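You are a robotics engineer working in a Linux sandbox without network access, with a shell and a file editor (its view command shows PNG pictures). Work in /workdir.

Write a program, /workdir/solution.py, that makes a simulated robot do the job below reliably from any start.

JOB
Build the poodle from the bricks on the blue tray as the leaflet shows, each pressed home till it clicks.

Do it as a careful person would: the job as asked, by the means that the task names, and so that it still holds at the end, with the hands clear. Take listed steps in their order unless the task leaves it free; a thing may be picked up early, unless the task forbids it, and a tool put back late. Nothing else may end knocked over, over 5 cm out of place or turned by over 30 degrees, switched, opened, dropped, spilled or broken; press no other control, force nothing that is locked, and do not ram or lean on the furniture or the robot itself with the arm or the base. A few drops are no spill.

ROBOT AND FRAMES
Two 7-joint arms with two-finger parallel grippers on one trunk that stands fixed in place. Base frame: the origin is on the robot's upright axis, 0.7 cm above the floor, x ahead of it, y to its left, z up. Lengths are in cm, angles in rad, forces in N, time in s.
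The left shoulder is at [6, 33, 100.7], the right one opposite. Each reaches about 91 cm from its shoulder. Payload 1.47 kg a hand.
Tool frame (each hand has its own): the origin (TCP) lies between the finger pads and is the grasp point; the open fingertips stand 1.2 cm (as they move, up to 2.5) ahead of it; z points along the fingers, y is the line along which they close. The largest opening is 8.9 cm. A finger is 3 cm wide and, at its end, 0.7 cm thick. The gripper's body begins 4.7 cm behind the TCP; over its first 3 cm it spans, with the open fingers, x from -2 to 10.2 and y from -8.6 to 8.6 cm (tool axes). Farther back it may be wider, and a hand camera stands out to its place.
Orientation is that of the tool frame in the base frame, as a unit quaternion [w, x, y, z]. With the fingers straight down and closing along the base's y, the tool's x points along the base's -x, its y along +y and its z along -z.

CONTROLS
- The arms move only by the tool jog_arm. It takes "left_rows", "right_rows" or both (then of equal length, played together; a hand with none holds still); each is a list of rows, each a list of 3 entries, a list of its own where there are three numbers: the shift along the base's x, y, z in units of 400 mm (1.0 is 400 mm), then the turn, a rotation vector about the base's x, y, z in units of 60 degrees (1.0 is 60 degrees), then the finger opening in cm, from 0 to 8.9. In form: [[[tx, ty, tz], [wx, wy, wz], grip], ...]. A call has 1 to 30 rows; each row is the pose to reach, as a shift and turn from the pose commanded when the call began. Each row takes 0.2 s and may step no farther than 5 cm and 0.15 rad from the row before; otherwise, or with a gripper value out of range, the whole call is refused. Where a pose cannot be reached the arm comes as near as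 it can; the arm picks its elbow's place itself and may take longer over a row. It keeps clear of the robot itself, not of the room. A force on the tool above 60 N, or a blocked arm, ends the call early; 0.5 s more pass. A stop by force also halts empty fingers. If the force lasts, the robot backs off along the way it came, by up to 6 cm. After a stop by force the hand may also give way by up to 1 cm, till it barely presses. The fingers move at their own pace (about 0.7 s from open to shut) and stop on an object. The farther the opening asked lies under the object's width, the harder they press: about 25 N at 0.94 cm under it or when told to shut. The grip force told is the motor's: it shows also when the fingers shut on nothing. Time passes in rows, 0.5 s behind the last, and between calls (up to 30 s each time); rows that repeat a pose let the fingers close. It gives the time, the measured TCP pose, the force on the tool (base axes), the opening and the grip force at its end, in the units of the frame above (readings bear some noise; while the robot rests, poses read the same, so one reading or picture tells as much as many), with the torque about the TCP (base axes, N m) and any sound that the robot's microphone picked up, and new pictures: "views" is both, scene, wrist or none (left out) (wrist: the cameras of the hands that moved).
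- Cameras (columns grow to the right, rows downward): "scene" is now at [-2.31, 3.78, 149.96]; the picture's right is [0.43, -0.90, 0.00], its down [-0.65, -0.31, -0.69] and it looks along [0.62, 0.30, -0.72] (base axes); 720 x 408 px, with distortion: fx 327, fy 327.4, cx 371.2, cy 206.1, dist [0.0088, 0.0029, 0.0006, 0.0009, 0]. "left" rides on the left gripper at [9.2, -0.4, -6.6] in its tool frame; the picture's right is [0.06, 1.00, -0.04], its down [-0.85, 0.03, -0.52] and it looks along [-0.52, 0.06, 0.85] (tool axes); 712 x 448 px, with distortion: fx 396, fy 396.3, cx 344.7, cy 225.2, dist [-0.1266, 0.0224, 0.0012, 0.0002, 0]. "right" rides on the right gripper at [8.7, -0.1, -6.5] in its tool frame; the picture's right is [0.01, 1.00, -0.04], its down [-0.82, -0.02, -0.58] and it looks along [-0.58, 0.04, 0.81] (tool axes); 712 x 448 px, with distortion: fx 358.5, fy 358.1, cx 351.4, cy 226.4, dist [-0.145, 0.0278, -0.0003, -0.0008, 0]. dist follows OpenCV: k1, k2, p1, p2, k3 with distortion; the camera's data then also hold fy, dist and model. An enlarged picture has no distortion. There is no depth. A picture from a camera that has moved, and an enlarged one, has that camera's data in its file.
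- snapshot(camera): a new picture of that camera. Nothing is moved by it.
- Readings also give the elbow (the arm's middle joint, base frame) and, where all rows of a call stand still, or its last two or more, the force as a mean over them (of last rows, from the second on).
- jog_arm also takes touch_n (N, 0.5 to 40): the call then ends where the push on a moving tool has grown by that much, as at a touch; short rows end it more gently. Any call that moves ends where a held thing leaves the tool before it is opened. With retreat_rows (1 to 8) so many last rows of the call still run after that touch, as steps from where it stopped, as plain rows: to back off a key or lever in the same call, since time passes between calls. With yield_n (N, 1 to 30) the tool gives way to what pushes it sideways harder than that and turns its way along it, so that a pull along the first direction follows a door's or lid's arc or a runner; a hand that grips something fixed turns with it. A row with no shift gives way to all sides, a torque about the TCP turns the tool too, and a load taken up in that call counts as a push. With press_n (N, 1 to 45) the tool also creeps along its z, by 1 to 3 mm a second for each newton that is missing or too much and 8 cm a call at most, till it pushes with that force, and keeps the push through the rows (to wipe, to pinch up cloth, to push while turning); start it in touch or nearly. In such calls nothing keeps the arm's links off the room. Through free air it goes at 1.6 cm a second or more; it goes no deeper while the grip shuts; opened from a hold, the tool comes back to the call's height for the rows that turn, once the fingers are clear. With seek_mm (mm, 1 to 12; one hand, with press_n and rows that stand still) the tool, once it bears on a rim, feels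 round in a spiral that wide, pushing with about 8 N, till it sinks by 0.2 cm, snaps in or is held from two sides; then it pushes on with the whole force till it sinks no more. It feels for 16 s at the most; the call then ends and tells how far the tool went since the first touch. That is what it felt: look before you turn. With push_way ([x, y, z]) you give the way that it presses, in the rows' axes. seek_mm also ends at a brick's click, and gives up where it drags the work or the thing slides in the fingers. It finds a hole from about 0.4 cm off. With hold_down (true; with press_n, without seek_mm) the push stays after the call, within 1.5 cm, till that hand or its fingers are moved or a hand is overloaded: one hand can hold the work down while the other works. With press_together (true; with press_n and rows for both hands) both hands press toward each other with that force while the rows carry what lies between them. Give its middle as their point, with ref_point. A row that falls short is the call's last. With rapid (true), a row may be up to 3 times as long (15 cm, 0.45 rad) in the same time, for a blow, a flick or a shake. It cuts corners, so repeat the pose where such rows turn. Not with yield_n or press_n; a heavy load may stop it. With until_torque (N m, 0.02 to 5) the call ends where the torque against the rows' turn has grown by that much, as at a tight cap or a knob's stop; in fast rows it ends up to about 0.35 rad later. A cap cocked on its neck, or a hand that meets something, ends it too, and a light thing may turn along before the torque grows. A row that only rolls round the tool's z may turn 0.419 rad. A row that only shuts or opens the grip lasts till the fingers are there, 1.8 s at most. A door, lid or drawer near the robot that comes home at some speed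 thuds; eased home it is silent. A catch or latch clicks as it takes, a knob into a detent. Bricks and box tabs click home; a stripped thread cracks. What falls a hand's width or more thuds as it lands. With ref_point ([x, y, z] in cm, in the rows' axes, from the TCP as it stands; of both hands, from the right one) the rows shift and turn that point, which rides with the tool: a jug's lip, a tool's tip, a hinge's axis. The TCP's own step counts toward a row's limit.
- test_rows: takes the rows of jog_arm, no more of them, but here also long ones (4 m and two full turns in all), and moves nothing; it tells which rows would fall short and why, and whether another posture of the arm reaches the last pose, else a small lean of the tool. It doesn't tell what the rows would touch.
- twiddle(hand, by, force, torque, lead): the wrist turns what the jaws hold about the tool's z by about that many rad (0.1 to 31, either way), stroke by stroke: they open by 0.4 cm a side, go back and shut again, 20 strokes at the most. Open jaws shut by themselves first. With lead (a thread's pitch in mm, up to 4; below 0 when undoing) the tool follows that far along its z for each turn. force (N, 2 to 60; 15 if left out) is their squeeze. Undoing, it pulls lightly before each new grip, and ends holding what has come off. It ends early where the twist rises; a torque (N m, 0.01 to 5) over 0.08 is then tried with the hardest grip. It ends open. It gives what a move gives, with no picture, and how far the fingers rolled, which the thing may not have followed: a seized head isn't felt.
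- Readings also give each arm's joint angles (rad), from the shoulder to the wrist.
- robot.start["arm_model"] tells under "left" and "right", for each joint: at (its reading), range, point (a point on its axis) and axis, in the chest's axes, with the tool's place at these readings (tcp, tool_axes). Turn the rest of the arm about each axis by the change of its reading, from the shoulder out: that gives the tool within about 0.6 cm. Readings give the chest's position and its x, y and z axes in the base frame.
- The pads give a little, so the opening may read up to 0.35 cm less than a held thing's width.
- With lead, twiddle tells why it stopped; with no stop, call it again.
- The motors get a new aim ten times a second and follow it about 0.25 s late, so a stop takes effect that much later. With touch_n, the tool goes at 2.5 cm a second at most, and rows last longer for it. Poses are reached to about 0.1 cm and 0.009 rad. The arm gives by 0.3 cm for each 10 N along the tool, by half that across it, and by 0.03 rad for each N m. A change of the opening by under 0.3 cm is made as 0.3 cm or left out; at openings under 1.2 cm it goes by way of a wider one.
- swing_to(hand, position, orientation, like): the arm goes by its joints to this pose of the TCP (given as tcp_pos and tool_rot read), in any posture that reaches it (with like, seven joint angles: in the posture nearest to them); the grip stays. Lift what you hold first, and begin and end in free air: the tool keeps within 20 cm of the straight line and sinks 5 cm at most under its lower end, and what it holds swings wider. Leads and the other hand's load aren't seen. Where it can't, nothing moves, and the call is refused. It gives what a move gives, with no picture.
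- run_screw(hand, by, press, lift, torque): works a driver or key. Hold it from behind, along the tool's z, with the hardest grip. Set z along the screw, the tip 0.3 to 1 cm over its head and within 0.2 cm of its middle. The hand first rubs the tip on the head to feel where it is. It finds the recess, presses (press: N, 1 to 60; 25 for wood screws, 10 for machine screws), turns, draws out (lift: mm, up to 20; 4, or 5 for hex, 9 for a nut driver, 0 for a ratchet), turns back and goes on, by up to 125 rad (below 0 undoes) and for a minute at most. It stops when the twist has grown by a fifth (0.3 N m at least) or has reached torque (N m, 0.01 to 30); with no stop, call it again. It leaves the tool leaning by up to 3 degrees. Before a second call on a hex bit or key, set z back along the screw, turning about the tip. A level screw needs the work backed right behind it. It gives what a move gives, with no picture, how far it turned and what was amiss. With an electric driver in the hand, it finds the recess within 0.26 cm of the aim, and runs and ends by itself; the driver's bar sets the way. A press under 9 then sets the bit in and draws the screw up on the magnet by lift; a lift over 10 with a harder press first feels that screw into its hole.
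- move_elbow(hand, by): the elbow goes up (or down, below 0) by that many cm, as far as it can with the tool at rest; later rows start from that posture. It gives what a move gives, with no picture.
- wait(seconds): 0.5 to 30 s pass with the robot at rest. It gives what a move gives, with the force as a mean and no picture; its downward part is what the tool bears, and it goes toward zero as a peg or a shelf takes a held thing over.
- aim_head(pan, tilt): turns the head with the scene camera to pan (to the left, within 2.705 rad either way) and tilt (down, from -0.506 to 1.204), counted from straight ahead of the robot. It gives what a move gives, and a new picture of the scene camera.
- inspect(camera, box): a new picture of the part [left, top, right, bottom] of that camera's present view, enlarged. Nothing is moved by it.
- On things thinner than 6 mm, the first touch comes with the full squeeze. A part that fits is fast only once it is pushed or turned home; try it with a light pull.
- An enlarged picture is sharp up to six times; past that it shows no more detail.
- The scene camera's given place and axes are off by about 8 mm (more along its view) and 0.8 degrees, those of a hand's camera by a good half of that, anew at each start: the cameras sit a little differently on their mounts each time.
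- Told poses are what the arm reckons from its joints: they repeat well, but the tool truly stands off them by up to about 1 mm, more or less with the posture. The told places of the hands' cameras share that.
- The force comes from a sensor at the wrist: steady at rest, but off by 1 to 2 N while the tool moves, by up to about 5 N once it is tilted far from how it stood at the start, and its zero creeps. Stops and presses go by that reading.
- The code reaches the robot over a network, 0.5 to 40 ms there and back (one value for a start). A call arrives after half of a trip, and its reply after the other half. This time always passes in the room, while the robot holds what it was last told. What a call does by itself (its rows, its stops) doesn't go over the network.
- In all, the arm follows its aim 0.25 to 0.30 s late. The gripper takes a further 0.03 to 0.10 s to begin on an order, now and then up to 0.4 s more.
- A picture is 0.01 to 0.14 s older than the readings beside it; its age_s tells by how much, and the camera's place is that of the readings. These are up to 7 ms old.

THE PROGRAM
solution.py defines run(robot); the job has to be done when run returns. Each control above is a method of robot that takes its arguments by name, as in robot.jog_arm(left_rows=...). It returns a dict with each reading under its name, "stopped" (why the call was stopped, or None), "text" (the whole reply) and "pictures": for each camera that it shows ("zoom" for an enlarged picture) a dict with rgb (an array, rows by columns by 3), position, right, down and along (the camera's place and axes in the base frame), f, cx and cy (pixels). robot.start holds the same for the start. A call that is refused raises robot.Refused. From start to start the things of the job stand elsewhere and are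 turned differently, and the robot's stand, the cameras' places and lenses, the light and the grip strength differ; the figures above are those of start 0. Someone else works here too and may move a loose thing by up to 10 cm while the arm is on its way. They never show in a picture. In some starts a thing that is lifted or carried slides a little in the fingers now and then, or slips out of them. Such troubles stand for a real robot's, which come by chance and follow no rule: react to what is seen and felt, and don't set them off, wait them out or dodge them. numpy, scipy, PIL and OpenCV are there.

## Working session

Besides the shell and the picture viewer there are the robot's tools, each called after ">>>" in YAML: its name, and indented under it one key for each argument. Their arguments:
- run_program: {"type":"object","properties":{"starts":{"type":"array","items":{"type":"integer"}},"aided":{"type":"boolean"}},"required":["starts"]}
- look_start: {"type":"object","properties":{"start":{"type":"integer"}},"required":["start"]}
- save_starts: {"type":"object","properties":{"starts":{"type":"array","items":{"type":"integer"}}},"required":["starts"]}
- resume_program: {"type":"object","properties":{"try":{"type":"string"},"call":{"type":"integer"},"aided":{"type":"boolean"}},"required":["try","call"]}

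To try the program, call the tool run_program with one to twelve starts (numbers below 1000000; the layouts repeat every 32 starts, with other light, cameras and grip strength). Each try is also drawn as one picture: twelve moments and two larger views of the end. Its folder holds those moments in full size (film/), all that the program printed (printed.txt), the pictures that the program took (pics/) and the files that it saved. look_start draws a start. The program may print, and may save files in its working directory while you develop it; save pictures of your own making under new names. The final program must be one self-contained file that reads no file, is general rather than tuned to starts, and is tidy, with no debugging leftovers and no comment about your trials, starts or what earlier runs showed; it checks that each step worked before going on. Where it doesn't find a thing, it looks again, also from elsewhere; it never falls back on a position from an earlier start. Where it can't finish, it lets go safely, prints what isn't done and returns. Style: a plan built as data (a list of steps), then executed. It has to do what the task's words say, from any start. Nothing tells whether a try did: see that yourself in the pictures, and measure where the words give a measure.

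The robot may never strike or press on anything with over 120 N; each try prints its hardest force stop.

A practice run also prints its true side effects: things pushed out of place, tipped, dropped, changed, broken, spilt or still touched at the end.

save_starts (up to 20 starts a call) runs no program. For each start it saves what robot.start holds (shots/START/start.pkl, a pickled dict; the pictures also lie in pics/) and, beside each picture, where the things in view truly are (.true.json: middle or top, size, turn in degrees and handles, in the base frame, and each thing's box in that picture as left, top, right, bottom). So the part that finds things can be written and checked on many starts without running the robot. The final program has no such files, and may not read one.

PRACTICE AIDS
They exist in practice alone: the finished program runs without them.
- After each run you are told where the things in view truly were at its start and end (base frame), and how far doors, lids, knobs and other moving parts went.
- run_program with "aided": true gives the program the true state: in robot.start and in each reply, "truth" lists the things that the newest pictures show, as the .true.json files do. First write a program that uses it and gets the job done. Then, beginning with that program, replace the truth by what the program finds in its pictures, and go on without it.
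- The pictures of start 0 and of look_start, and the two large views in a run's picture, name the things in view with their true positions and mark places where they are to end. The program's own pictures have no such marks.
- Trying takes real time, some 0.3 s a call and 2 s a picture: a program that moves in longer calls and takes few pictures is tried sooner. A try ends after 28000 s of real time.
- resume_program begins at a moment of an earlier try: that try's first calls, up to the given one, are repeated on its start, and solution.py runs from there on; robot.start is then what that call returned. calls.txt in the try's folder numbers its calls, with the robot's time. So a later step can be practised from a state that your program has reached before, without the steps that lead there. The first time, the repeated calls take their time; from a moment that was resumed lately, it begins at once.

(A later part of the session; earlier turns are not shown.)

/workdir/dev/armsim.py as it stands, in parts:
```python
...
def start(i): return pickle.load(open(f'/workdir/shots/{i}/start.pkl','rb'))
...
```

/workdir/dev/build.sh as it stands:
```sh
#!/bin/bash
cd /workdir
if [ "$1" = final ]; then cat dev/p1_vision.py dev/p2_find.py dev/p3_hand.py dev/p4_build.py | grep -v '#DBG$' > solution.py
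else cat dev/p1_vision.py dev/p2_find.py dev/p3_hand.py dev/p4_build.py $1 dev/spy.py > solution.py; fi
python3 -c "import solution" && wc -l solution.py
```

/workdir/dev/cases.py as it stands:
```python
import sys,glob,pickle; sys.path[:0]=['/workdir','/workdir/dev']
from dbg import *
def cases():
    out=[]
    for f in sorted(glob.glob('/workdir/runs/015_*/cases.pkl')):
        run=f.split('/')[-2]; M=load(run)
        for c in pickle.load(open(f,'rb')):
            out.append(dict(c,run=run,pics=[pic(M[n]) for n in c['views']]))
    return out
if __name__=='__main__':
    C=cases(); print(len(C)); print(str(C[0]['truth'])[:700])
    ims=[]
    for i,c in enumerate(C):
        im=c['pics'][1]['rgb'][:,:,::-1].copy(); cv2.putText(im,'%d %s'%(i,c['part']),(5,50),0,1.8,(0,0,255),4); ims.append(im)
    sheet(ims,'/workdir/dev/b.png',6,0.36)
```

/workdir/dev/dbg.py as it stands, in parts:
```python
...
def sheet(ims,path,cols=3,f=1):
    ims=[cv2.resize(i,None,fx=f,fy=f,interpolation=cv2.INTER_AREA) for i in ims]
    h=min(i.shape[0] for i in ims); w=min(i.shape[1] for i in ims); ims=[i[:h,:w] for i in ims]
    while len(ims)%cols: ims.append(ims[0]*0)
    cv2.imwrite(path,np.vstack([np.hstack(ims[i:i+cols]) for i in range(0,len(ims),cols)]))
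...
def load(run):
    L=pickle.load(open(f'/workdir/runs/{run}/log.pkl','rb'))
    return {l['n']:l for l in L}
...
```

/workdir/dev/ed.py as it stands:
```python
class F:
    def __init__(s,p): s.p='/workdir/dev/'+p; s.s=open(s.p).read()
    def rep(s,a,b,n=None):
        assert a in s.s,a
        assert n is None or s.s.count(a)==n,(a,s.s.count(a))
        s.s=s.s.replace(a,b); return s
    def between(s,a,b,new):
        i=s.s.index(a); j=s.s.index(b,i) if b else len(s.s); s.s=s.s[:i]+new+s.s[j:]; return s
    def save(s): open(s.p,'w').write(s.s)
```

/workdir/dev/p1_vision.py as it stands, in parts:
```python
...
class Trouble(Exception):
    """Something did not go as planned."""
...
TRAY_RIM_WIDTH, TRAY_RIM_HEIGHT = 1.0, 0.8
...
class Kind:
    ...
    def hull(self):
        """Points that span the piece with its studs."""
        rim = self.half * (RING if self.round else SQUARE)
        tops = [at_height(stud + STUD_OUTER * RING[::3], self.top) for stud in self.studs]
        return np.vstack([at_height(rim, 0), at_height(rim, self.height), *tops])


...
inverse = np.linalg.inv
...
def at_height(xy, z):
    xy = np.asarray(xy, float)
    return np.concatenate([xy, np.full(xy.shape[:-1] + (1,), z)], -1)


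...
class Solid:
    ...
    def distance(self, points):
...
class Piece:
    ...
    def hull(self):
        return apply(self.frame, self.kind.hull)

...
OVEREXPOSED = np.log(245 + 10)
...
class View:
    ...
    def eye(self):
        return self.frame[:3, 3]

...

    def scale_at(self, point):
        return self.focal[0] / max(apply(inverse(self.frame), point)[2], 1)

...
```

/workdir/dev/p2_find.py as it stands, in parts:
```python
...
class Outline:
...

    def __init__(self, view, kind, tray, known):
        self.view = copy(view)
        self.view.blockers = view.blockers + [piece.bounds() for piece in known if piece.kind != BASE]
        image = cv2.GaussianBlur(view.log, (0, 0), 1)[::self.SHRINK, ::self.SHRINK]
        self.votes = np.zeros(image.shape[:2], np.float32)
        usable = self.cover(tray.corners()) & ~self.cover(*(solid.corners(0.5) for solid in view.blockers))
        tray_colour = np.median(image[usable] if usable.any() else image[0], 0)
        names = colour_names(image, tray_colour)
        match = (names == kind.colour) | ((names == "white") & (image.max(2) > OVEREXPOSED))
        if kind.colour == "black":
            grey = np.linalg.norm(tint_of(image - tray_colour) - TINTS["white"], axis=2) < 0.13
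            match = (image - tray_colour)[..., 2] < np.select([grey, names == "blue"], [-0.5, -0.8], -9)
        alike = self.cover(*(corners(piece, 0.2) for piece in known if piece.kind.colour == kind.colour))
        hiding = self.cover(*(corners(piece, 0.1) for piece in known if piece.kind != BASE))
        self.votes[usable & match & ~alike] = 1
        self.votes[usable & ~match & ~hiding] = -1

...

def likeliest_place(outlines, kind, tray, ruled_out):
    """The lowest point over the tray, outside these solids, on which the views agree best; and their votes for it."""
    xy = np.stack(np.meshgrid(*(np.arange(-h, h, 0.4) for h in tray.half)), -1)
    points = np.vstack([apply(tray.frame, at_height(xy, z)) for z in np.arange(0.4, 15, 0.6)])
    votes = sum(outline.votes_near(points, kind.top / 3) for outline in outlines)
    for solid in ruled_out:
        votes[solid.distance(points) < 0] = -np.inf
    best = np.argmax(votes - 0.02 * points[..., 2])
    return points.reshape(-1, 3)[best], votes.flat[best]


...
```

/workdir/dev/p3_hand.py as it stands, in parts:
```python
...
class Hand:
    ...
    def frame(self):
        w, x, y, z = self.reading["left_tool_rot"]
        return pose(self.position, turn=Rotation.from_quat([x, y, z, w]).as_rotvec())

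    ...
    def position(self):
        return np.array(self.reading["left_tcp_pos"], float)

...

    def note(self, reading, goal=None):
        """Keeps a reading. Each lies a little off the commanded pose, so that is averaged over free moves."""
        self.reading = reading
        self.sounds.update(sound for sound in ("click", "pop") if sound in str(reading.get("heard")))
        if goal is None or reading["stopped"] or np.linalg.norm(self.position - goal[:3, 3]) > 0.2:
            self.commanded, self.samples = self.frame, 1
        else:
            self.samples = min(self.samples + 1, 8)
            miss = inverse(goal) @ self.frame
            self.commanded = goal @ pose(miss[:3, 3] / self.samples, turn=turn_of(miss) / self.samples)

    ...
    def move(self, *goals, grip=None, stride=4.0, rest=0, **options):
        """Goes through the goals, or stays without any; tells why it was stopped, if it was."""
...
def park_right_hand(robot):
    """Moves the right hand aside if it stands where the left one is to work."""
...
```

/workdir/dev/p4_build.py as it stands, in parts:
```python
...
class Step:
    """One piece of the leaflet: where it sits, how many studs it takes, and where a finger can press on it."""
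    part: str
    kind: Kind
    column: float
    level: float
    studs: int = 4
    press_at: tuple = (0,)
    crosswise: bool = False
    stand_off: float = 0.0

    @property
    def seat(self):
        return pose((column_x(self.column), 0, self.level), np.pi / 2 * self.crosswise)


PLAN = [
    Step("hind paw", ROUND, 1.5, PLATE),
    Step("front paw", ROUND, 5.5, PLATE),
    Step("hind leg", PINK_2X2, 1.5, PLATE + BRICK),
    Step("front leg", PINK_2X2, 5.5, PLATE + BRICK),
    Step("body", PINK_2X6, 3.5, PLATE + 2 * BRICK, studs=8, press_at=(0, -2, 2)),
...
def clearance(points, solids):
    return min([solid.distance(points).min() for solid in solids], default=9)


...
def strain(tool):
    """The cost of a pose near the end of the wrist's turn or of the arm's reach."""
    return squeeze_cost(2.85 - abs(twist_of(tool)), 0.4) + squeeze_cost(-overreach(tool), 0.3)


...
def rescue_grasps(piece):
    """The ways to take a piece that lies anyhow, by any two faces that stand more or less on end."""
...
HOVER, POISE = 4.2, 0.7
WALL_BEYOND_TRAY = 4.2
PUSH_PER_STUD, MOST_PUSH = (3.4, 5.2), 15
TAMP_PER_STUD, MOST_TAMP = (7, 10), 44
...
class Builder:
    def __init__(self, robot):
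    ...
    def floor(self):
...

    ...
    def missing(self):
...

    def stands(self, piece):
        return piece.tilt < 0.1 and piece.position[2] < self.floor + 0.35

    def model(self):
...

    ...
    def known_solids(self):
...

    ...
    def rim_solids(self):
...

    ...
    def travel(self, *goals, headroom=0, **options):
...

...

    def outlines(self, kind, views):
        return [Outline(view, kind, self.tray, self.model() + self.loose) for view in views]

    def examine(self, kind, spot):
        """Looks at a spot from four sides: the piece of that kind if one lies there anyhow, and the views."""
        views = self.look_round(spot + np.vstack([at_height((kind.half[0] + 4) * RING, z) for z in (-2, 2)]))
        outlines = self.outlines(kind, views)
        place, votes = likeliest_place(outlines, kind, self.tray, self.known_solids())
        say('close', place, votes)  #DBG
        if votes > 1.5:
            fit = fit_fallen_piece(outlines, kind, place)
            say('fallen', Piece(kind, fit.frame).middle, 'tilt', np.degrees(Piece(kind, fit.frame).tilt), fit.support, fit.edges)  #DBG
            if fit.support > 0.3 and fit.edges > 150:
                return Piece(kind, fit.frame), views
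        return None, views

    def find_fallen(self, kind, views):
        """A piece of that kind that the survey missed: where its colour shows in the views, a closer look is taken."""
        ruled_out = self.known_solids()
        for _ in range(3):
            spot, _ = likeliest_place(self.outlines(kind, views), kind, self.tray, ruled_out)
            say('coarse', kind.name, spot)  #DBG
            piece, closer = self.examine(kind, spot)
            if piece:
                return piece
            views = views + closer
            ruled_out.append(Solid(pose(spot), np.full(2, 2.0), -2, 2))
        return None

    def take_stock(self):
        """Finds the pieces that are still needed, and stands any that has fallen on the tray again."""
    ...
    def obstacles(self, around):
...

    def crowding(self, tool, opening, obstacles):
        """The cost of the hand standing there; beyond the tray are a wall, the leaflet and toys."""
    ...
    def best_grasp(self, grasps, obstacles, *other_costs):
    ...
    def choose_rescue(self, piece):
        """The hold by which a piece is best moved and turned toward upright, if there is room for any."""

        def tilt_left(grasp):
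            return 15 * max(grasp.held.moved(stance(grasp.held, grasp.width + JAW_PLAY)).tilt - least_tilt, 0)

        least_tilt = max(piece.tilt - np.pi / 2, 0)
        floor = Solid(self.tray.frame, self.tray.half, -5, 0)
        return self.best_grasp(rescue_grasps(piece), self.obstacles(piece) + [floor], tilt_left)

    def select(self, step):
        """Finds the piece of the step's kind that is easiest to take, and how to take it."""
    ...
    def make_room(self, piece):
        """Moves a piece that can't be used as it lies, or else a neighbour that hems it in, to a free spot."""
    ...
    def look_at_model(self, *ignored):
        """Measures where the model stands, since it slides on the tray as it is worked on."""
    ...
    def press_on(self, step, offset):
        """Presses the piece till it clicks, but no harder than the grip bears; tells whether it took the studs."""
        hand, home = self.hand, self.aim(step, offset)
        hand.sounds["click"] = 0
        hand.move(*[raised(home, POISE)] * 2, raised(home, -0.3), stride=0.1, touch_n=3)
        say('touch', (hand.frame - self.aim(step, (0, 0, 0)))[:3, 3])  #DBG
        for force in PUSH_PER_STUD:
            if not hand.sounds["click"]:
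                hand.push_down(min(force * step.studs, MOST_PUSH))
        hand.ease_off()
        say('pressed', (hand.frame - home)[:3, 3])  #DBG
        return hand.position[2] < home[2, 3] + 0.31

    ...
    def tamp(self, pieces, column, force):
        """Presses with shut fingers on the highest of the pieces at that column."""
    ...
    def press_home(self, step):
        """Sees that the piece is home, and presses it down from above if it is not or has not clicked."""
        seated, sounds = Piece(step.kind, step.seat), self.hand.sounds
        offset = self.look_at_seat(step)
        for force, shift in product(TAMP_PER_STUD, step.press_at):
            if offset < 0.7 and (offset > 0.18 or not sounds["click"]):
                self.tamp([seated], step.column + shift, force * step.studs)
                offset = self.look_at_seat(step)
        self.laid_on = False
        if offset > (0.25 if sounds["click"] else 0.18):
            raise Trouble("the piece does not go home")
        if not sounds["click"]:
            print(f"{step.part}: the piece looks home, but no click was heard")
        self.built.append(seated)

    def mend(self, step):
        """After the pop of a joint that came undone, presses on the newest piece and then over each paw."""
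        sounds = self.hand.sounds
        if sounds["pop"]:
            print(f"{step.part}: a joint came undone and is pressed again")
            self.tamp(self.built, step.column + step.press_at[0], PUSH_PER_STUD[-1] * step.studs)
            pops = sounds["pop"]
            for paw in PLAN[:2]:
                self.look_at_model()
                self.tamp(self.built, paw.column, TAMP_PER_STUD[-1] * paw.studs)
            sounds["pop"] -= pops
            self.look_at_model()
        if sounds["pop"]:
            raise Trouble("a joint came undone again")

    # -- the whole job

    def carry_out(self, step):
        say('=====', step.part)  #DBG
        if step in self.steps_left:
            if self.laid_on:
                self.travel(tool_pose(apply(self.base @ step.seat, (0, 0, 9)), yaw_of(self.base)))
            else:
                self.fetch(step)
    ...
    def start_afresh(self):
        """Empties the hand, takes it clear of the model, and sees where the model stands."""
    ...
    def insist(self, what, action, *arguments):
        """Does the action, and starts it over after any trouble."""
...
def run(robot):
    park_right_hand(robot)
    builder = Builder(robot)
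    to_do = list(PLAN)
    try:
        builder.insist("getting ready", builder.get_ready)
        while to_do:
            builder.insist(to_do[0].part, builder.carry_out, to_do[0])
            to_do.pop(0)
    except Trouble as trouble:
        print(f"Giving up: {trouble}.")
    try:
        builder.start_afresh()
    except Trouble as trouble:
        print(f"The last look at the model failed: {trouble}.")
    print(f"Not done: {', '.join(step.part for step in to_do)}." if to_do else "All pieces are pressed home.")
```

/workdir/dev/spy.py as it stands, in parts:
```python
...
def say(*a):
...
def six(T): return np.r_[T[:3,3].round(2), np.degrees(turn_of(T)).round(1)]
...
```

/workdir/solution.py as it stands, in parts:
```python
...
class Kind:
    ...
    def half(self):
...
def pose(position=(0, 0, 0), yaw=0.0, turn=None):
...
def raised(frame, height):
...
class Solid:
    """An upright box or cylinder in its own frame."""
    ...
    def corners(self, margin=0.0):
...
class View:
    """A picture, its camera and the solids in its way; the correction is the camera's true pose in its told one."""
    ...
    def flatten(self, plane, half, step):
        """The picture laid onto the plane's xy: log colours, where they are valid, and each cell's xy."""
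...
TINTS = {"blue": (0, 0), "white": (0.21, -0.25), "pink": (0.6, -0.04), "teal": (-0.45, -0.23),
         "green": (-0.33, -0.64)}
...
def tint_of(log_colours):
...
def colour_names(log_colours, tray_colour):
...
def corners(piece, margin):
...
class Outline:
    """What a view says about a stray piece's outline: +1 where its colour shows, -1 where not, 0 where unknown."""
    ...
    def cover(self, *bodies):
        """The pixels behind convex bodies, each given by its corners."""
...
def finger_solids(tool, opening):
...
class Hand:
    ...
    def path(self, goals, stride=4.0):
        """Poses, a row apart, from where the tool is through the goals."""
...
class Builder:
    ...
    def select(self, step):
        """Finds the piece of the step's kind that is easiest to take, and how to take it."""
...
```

```bash
cd /workdir; python3 - <<'E'
import sys; sys.path[:0]=['.','dev']
import solution as S, dbg, numpy as np, cv2, re, json
ims=[]
for run in ['021_start160','021_start168','018_start68','018_start70','018_start64','018_start73']:
    try: L=dbg.load(run)
    except Exception as e: print(run,e); continue
    t=open(f'runs/{run}/trace.txt').read()
    c=json.loads(re.search(r'# calib (\[.*?\])',t).group(1)); m=re.search(r'# tray (\[.*?\]) (\[.*?\])',t); tr=json.loads(m.group(1)); half=np.array(json.loads(m.group(2)))
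    corr=S.pose(c[:3],turn=c[3:6]); T=S.pose(tr[:3],np.radians(tr[5]))
    l=[l for l in L.values() if 'overview' in l['who'] and l['name']=='snapshot'][0]
    v=S.View(dbg.pic(l),corr)
    flat,valid,xy=v.flatten(S.raised(T,-0.4),(38,27),0.1)
    im=(np.clip(np.exp(flat)-10,0,255)*valid[...,None]).astype(np.uint8)[::-1,:,::-1].copy()
    for mm,col in((0,(0,255,255)),(4,(0,0,255))):
        a=((38-half[0]-mm)*10,(27-half[1]-mm)*10); b=((38+half[0]+mm)*10,(27+half[1]+mm)*10)
        cv2.rectangle(im,tuple(map(int,a)),tuple(map(int,b)),col,1)
    ims.append(im); print(run,half)
dbg.sheet(ims,'dev/a.png',3,0.65)
E
```

```text
021_start160 [26.205 16.974]
021_start168 [26.227 17.007]
018_start68 [26.157 16.94 ]
018_start70 [26.203 16.924]
018_start64 [26.243 17.004]
018_start73 [26.204 16.961]
```

View /workdir/dev/a.png

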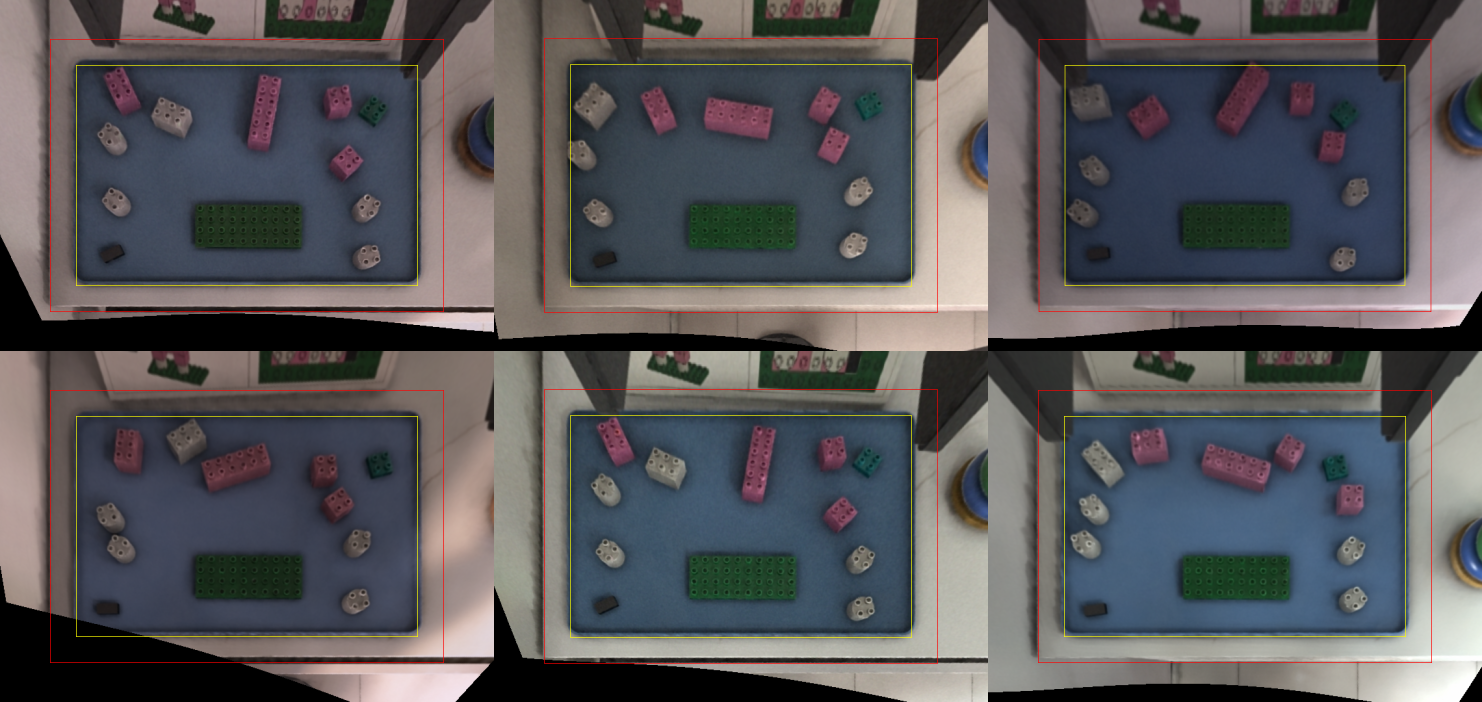

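```bash
cd /workdir; cat > dev/t22.py <<'E'
import sys; sys.path[:0]=['.','dev']
import solution as S, dbg, numpy as np, cv2, re, json, glob, os
from multiprocessing import Pool
def one(run):
    try:
        L=dbg.load(run); t=open(f'runs/{run}/trace.txt').read()
        c=json.loads(re.findall(r'# calib (\[.*?\])',t)[-1]); m=re.search(r'# tray (\[.*?\]) (\[.*?\])',t); tr=json.loads(m.group(1)); half=np.array(json.loads(m.group(2)))
    except Exception as e: return None
    corr=S.pose(c[:3],turn=c[3:6]); T=S.pose(tr[:3],np.radians(tr[5]))
    tray=S.Solid(T,half,-.1,.8); wide=S.Solid(T,half+3,-.4,.4)
    out={'pink':0,'teal':0,'black':0}
    last=None
    for n,l in L.items():
        if l['name']=='jog_arm': last=l['r']
        if l['name']=='inspect' and 'scan' in l['who'] and n<90:
            w,x,y,z=last['left_tool_rot']; tool=S.pose(last['left_tcp_pos'],turn=S.Rotation.from_quat([x,y,z,w]).as_rotvec())
            v=S.View(dbg.pic(l),corr,S.finger_solids(tool,last['left_gripper_width']))
            o=S.Outline(v,S.TILE,tray,[])
            image=cv2.GaussianBlur(v.log,(0,0),1)[::2,::2]
            free=~o.cover(*(s.corners(.5) for s in v.blockers))
            on=o.cover(tray.corners())&free
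            tall=o.cover(S.Solid(T,half-1,0,2.5).corners())
            strip=o.cover(wide.corners())&free&~on&~tall
            tc=np.median(image[on],0); names=S.colour_names(image,tc)
            grey=np.linalg.norm(S.tint_of(image-tc)-S.TINTS['white'],axis=2)<.13
            over=(names=='white')&(image.max(2)>S.OVEREXPOSED)
            for k,mm in (('pink',(names=='pink')),('teal',names=='teal'),('black',(image-tc)[...,2]<np.select([grey,names=='blue'],[-.5,-.8],-9)),('over',over)):
                mm=cv2.erode((mm&strip).astype(np.uint8),np.ones((5,5)))
                out[k]=max(out.get(k,0),int(mm.sum()))
    return run,out
if __name__=='__main__':
    runs=sorted(os.path.basename(os.path.dirname(p)) for p in glob.glob('runs/0[12][0-9]_*/log.pkl') if int(p[5:8])>=16)
    with Pool(8) as p: R=[r for r in p.map(one,runs) if r]
    print(len(R)); 
    for r,o in R:
        if max(o.values())>0: print(r,{k:v for k,v in o.items() if v})
E
timeout 550 python3 dev/t22.py
```

```text
63
016_start15 {'black': 253, 'over': 6303}
016_start34 {'over': 3458}
016_start36 {'black': 140, 'over': 8491}
016_start39 {'over': 10972}
016_start40 {'pink': 3596, 'black': 855}
016_start5 {'black': 112, 'over': 3869}
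017_start34 {'over': 3783}
017_start43 {'over': 3513}
017_start46 {'over': 5421}
017_start51 {'over': 4220}
018_start50 {'over': 679}
018_start64 {'black': 104, 'over': 9315}
018_start65 {'over': 4109}
018_start66 {'over': 2097}
018_start68 {'black': 214, 'over': 2853}
018_start69 {'over': 401}
018_start70 {'black': 25}
018_start71 {'over': 9655}
018_start72 {'pink': 494, 'black': 3, 'over': 3501}
018_start73 {'over': 1138}
019_start100 {'black': 28}
019_start102 {'black': 13}
019_start104 {'pink': 42, 'black': 8, 'over': 1492}
019_start107 {'over': 308}
019_start108 {'black': 95, 'over': 4473}
019_start110 {'over': 6691}
019_start111 {'black': 134, 'over': 5872}
020_start128 {'black': 142}
020_start129 {'over': 416}
020_start131 {'over': 6837}
020_start133 {'over': 2242}
020_start135 {'over': 1725}
020_start137 {'over': 57}
020_start141 {'black': 27, 'over': 1925}
020_start143 {'pink': 754, 'black': 128, 'over': 3303}
020_start147 {'over': 5279}
021_start160 {'black': 177}
021_start162 {'over': 6}
021_start164 {'black': 56}
021_start166 {'over': 390}
021_start168 {'black': 3, 'over': 1314}
021_start170 {'over': 4065}
021_start171 {'over': 1994}
021_start172 {'over': 8599}
021_start175 {'black': 152, 'over': 8328}
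021_start176 {'over': 9464}
021_start178 {'over': 2616}
```

```bash
cd /workdir; sed -e "s/out\[k\]=max(out.get(k,0),int(mm.sum()))/out[k]=max(out.get(k,0),int(mm.sum()))\n                if k in ('pink','black') and mm.sum()>130:\n                    im=np.clip(np.exp(image)-10,0,255).astype(np.uint8)[...,::-1].copy(); im[mm>0]=(0,255,255) if k=='black' else (0,255,0); cv2.imwrite(f'\/tmp\/fp_{run}_{n}_{k}.png',im)/" dev/t22.py > dev/t23.py; rm -f /tmp/fp_*; python3 dev/t23.py >/dev/null; python3 - <<'E'
import sys,glob,cv2; sys.path[:0]=['/workdir/dev']; import dbg
f=sorted(glob.glob('/tmp/fp_*')); print(len(f))
dbg.sheet([cv2.imread(x) for x in f[:16]],'/workdir/dev/a.png',4)
E
```

```text
11
```

View /workdir/dev/a.png

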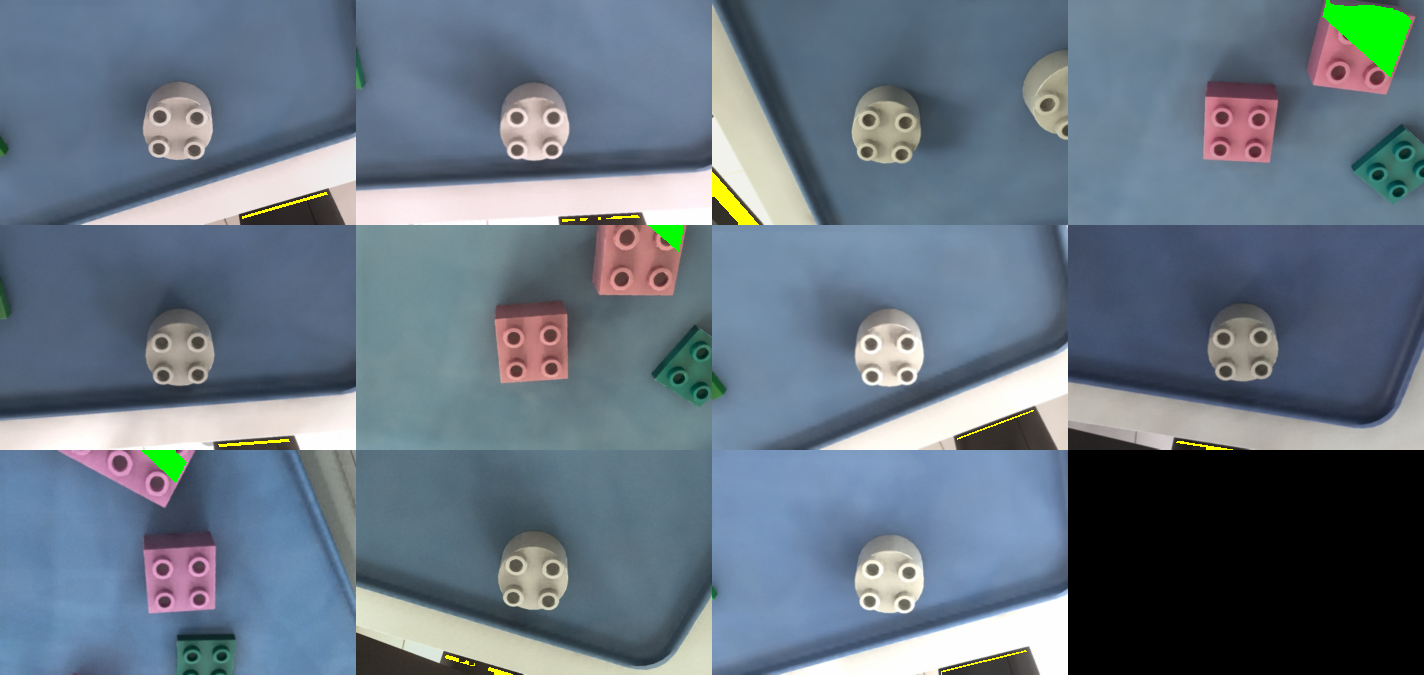

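```bash
cd /workdir; for f in p1_vision p2_find p3_hand p4_build; do cmp dev/$f.py dev/bak034/$f.py; done; md5sum solution.py; cat dev/t11.py; ls runs/034_start317 runs/034_start317/pics | head -20; sed -n 285,345p runs/034_start317/calls.txt | cut -c1-110
```

```text
90ea576ac5d91472f5893a18d9360af6  solution.py
from cases import *
from solution import *
import solution as S,time
from multiprocessing import Pool
np.set_printoptions(precision=2,suppress=True,linewidth=200)
K={k.name:k for k in (ROUND,PINK_2X2,PINK_2X3,PINK_2X6,WHITE_2X3,TEAL_2X2,TILE)}
C=cases()
def one(i):
    c=C[i]; t0=time.process_time()
    kind=[s for s in PLAN if s.part==c['part']][0].kind
    tray=Solid(c['tray'][0],c['tray'][1],0,0.8)
    known=[Piece(BASE,c['base'])]+[Piece(s.kind,c['base']@s.seat) for s in PLAN[:c['n']]]+[Piece(K[n],f) for n,f in c['loose']]
    if c['n']==4 and c['part']!='body': known.append(Piece(PINK_2X6,raised(c['base']@PLAN[4].seat,.4)))
    V=[View(p,c['corr'],finger_solids(told_camera_pose(p)@inverse(c['mount']),8.9)) for p in c['pics']]
    O=[Outline(v,kind,tray,known) for v in V]
    place,vote=likeliest_place(O,kind,tray)
    tr=min([t for t in c['truth'] if kind.colour in t['name']] or [dict(centre=[0,0,0],tilt=0)],key=lambda t:np.linalg.norm(t['centre']-place))
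    F=[(v,f.support,f.frame,(f.support-.45)*f.edges) for f,v in zip(*fit_fallen_piece(O,kind,place))]; m=max(f[0] for f in F)
    F.sort(key=lambda f:-(f[3]-1000*(f[0]<0.85*m))); f=F[0]; mid=apply(f[2],(0,0,kind.top/2))
    tilt=lambda f:np.degrees(np.arccos(np.clip(f[2][2,2],-1,1)))
    riv=([g for g in F if g[2][:3,2]@f[2][:3,2]<0.7]+[f])[0]
    txt='%2d %-8s vote %.2f perr %.1f | votes %.2f net %4.0f sup %.2f err %s tilt %3.0f true %3.0f | rival %.2f %4.0f %.2f t%3.0f | %.0fs'%(i,c['part'],vote,np.linalg.norm(tr['centre']-place),f[0],f[3],f[1],mid-tr['centre'],tilt(f),tr['tilt'],riv[0],riv[3],riv[1],tilt(riv),time.process_time()-t0)
    j=np.argmax([o.votes[o.cover(apply(f[2],kind.hull))].sum() for o in O]); im=draw(S,V[j],[Piece(kind,np.eye(4))],f[2]); px=V[j].project(mid)
    vm=cv2.cvtColor(cv2.resize(np.uint8(127+120*O[j].votes),im.shape[1::-1]),8)
    return txt,np.hstack([cv2.getRectSubPix(x,(150,150),tuple(np.clip(px,0,440*np.array([1.6,1])))) for x in (im,vm)])
with Pool(2) as P: R=P.map(one,[int(a) for a in sys.argv[1:]] or [i for i in range(len(C)) if i not in (1,8,9)])
for r in R: print(r[0])
sheet([r[1] for r in R],'/workdir/dev/b.png',5,1)
runs/034_start317:
calls.txt
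film
film.png
pics
printed.txt
solution.py

runs/034_start317/pics:
000_left.json
000_left.png
000_right.json
000_right.png
000_scene.json
000_scene.png
002_left.json
002_left.png
006_left.json
006_left.png
008_left.json
285 381.9 s inspect
286 385.3 s jog_arm
287 385.4 s inspect
288 388.7 s jog_arm
289 388.8 s inspect
290 392.1 s jog_arm
291 392.2 s inspect
292 394.3 s jog_arm
293 394.3 s inspect
294 397.7 s jog_arm
295 397.7 s inspect
296 401.1 s jog_arm
297 401.1 s inspect
298 404.5 s jog_arm
299 404.5 s inspect
300 409.9 s jog_arm
301 409.9 s inspect
302 413.3 s jog_arm
303 413.3 s inspect
304 416.7 s jog_arm
305 416.7 s inspect
306 420.1 s jog_arm
307 420.1 s inspect
308 421.3 s jog_arm
309 422.3 s jog_arm
310 423.9 s jog_arm
311 423.9 s snapshot
312 423.9 s inspect
313 427.3 s jog_arm
314 427.3 s inspect
315 429.4 s jog_arm
316 429.4 s inspect
317 431.6 s jog_arm
318 431.6 s inspect
319 433.6 s jog_arm
320 433.7 s inspect
321 435.5 s jog_arm
322 435.5 s inspect
323 437.6 s jog_arm
324 437.6 s inspect
325 439.5 s jog_arm
326 439.5 s inspect
327 441.8 s jog_arm
328 441.8 s inspect
329 444.0 s jog_arm
330 444.1 s inspect
331 447.4 s jog_arm
332 447.5 s inspect
333 450.9 s jog_arm
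334 450.9 s inspect
335 454.3 s jog_arm
336 454.3 s inspect
337 456.1 s jog_arm
338 456.1 s inspect
339 459.5 s jog_arm
340 459.5 s inspect
341 462.9 s jog_arm
342 462.9 s inspect
343 466.3 s jog_arm
344 466.3 s inspect
345 471.3 s move_elbow
```

```bash
cd /workdir/dev; python3 - <<'E'
from ed import F
F('p1_vision.py').rep('''    def scale_at(self, point):''','''    def spots(self, height, step):
        """Where the lines of sight through every step-th pixel of an enlarged picture come down to that height."""
        pixels = np.stack(np.meshgrid(*(np.arange(0, size, step) for size in self.size)), -1)
        rays = at_height((pixels - self.centre) / self.focal, 1) @ self.frame[:3, :3].T
        return self.eye + rays * (height - self.eye[2]) / np.minimum(rays[..., 2:], -0.01)

    def scale_at(self, point):''',1).save()

F('p2_find.py').rep('def __init__(self, view, kind, tray, known):','def __init__(self, view, kind, tray, margin, known):',1).rep(
'''        usable = self.cover(tray.corners()) & ~self.cover(*(solid.corners(0.5) for solid in view.blockers))
        tray_colour = np.median(image[usable] if usable.any() else image[0], 0)
        names = colour_names(image, tray_colour)
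        match = (names == kind.colour) | ((names == "white") & (image.max(2) > OVEREXPOSED))
''','''        beyond = tray.distance(view.spots(tray.frame[2, 3] + TRAY_RIM_HEIGHT / 2, self.SHRINK))
        usable = (beyond < margin) & ~self.cover(*(solid.corners(0.5) for solid in view.blockers))
        on_tray = usable & (beyond < 0)
        tray_colour = np.median(image[on_tray] if on_tray.any() else image[0], 0)
        names = colour_names(image, tray_colour)
        match = (names == kind.colour) | (on_tray & (names == "white") & (image.max(2) > OVEREXPOSED))
''',1).rep('''def likeliest_place(outlines, kind, tray, ruled_out):
    """The lowest point over the tray, outside these solids, on which the views agree best; and their votes for it."""
    xy = np.stack(np.meshgrid(*(np.arange(-h, h, 0.4) for h in tray.half)), -1)
''','''def likeliest_place(outlines, kind, tray, margin, ruled_out):
    """The lowest point over the tray and its margin, outside these solids, on which the views agree best; its votes."""
    xy = np.stack(np.meshgrid(*(np.arange(-h, h, 0.4) for h in tray.half + margin)), -1)
''',1).save()

F('p3_hand.py').rep('''        self.sounds.update(sound for sound in ("click", "pop") if sound in str(reading.get("heard")))
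''','''        self.sounds.update({sound: str(reading.get("heard")).count(sound) for sound in ("click", "pop")})
''',1).rep('''    def note(self, reading, goal=None):''','''    @property
    def clicked(self):
        """Whether more joints were heard to click shut than to pop open."""
        return self.sounds["click"] > self.sounds["pop"]

    def note(self, reading, goal=None):''',1).save()

f=F('p4_build.py')
f.rep('WALL_BEYOND_TRAY = 4.2\n','WALL_BEYOND_TRAY, COUNTER_ROUND_TRAY = 4.2, 3.0\n',1)
f.rep('''        return piece.tilt < 0.1 and piece.position[2] < self.floor + 0.35
''','''        """Whether the piece is upright on the tray's floor."""
        return piece.tilt < 0.1 and Solid(self.tray.frame, self.tray.half, -1, 0.35).distance(piece.position) < 0
''',1)
f.rep('''    def outlines(self, kind, views):
        return [Outline(view, kind, self.tray, self.model() + self.loose) for view in views]

    def examine(self, kind, spot):''','''    def outlines(self, kind, views, margin):
        return [Outline(view, kind, self.tray, margin, self.model() + self.loose) for view in views]

    def examine(self, kind, spot, margin=0):''',1)
f.rep('''        outlines = self.outlines(kind, views)
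        place, votes = likeliest_place(outlines, kind, self.tray, self.known_solids())''','''        outlines = self.outlines(kind, views, margin)
        place, votes = likeliest_place(outlines, kind, self.tray, margin, self.known_solids())''',1)
f.between('    def find_fallen(','            if piece:','''    def find_fallen(self, kind, views):
        """A piece that the survey missed, sought by its colour: on the tray, then also on the white counter."""
        ruled_out, wider = self.known_solids(), COUNTER_ROUND_TRAY * (kind.colour != "white")
        for margin in (0, 0, wider, wider):
            spot, _ = likeliest_place(self.outlines(kind, views, margin), kind, self.tray, margin, ruled_out)
            say('coarse', kind.name, spot, margin)  #DBG
            piece, closer = self.examine(kind, spot, margin)
''')
f.rep('''        floor = Solid(self.tray.frame, self.tray.half, -5, 0)
        return self.best_grasp(rescue_grasps(piece), self.obstacles(piece) + [floor], tilt_left)
''','''        floor = Solid(self.tray.frame, self.tray.half, -5, 0)
        counter = Solid(self.tray.frame, 2 * self.tray.half, -5, min(piece.hull[:, 2].min() - self.floor, 0))
        return self.best_grasp(rescue_grasps(piece), self.obstacles(piece) + [floor, counter], tilt_left)
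''',1)
f.rep('''        hand.sounds["click"] = 0
''','',1).rep('''            if not hand.sounds["click"]:
''','''            if not hand.clicked:
''',1)
f.rep('''        if not sounds["click"]:
            print(f"{step.part}: the piece looks home, but no click was heard")
''','',1)
f.between('    def mend(','    # -- the whole job','''    def mend(self, step):
        """After the pop of a joint that came undone, presses on the newest piece and over each paw till it clicks."""
        hand, paws = self.hand, [(paw.column, TAMP_PER_STUD[-1] * paw.studs) for paw in PLAN[:2]]
        for per_stud in (PUSH_PER_STUD[-1], *TAMP_PER_STUD) if hand.sounds["pop"] else ():
            print(f"{step.part}: a joint came undone and is pressed again")
            for column, force in [(step.column + step.press_at[0], per_stud * step.studs), *paws]:
                self.tamp(self.built, column, force)
                self.look_at_model()
            if hand.clicked:
                break
        if not hand.clicked:
            print(f"{step.part}: the piece looks home, but a click is missing")
        hand.sounds.clear()

''')
f.rep('"All pieces are pressed home."','"All pieces are in place."',1)
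f.save()
E
cat > exp6.py <<'E'


def real_run(robot):
    """dev: leave pieces on the counter strip, then recover them"""
    park_right_hand(robot)
    b = Builder(robot); hand = b.hand
    b.insist("getting ready", b.get_ready)
    rng = np.random.default_rng(int(abs(robot.start["left_tcp_pos"][0]) * 1000))
    for step in [PLAN[10], PLAN[7], PLAN[10], PLAN[2]]:
        try:
            b.insist('fetch', b.fetch, step)
        except Trouble as t:
            print('cannot fetch', step.part, t); continue
        best = None
        for _ in range(3000):
            f = b.tray.frame @ pose((rng.uniform(-26, -12 if step is PLAN[10] else 20), -b.tray.half[1] - rng.uniform(1.0, 2.4), -0.4), rng.uniform(0, 6.28))
            tool = f @ inverse(b.held.frame)
            if clearance(Piece(step.kind, f).hull, b.rim_solids()) > 0.1 and strain(tool) + b.crowding(raised(tool, 1.3), hand.opening + 1, b.rim_solids()) < 10:
                best = tool; break
        if best is None:
            print('no spot', step.part); b.start_afresh(); continue
        b.travel(raised(best, 4))
        hand.move(raised(best, -0.3), stride=0.3, touch_n=3)
        say('INJECT', step.part, six(inverse(b.tray.frame) @ f), f[:3, 3])
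        b.start_afresh()
        n = robot.n
        def recover():
            b.take_stock()
            if b.missing(): raise Trouble('missing')
            for p in b.loose:
                if not b.stands(p):
                    say('off tray', p.position); b.make_room(p); raise Trouble('moved from scan')
        global ATTEMPTS
        ATTEMPTS = 2
        try:
            b.insist('recover', recover); print(step.part, 'RECOVERED', six(inverse(b.tray.frame) @ f)[[0, 1, 5]], robot.n - n)
        except Trouble as t:
            print(step.part, 'LOST', six(inverse(b.tray.frame) @ f)[[0, 1, 5]], t); break
    b.start_afresh()
E
cd ..; dev/build.sh dev/exp6.py
```

```text
1735 solution.py
```

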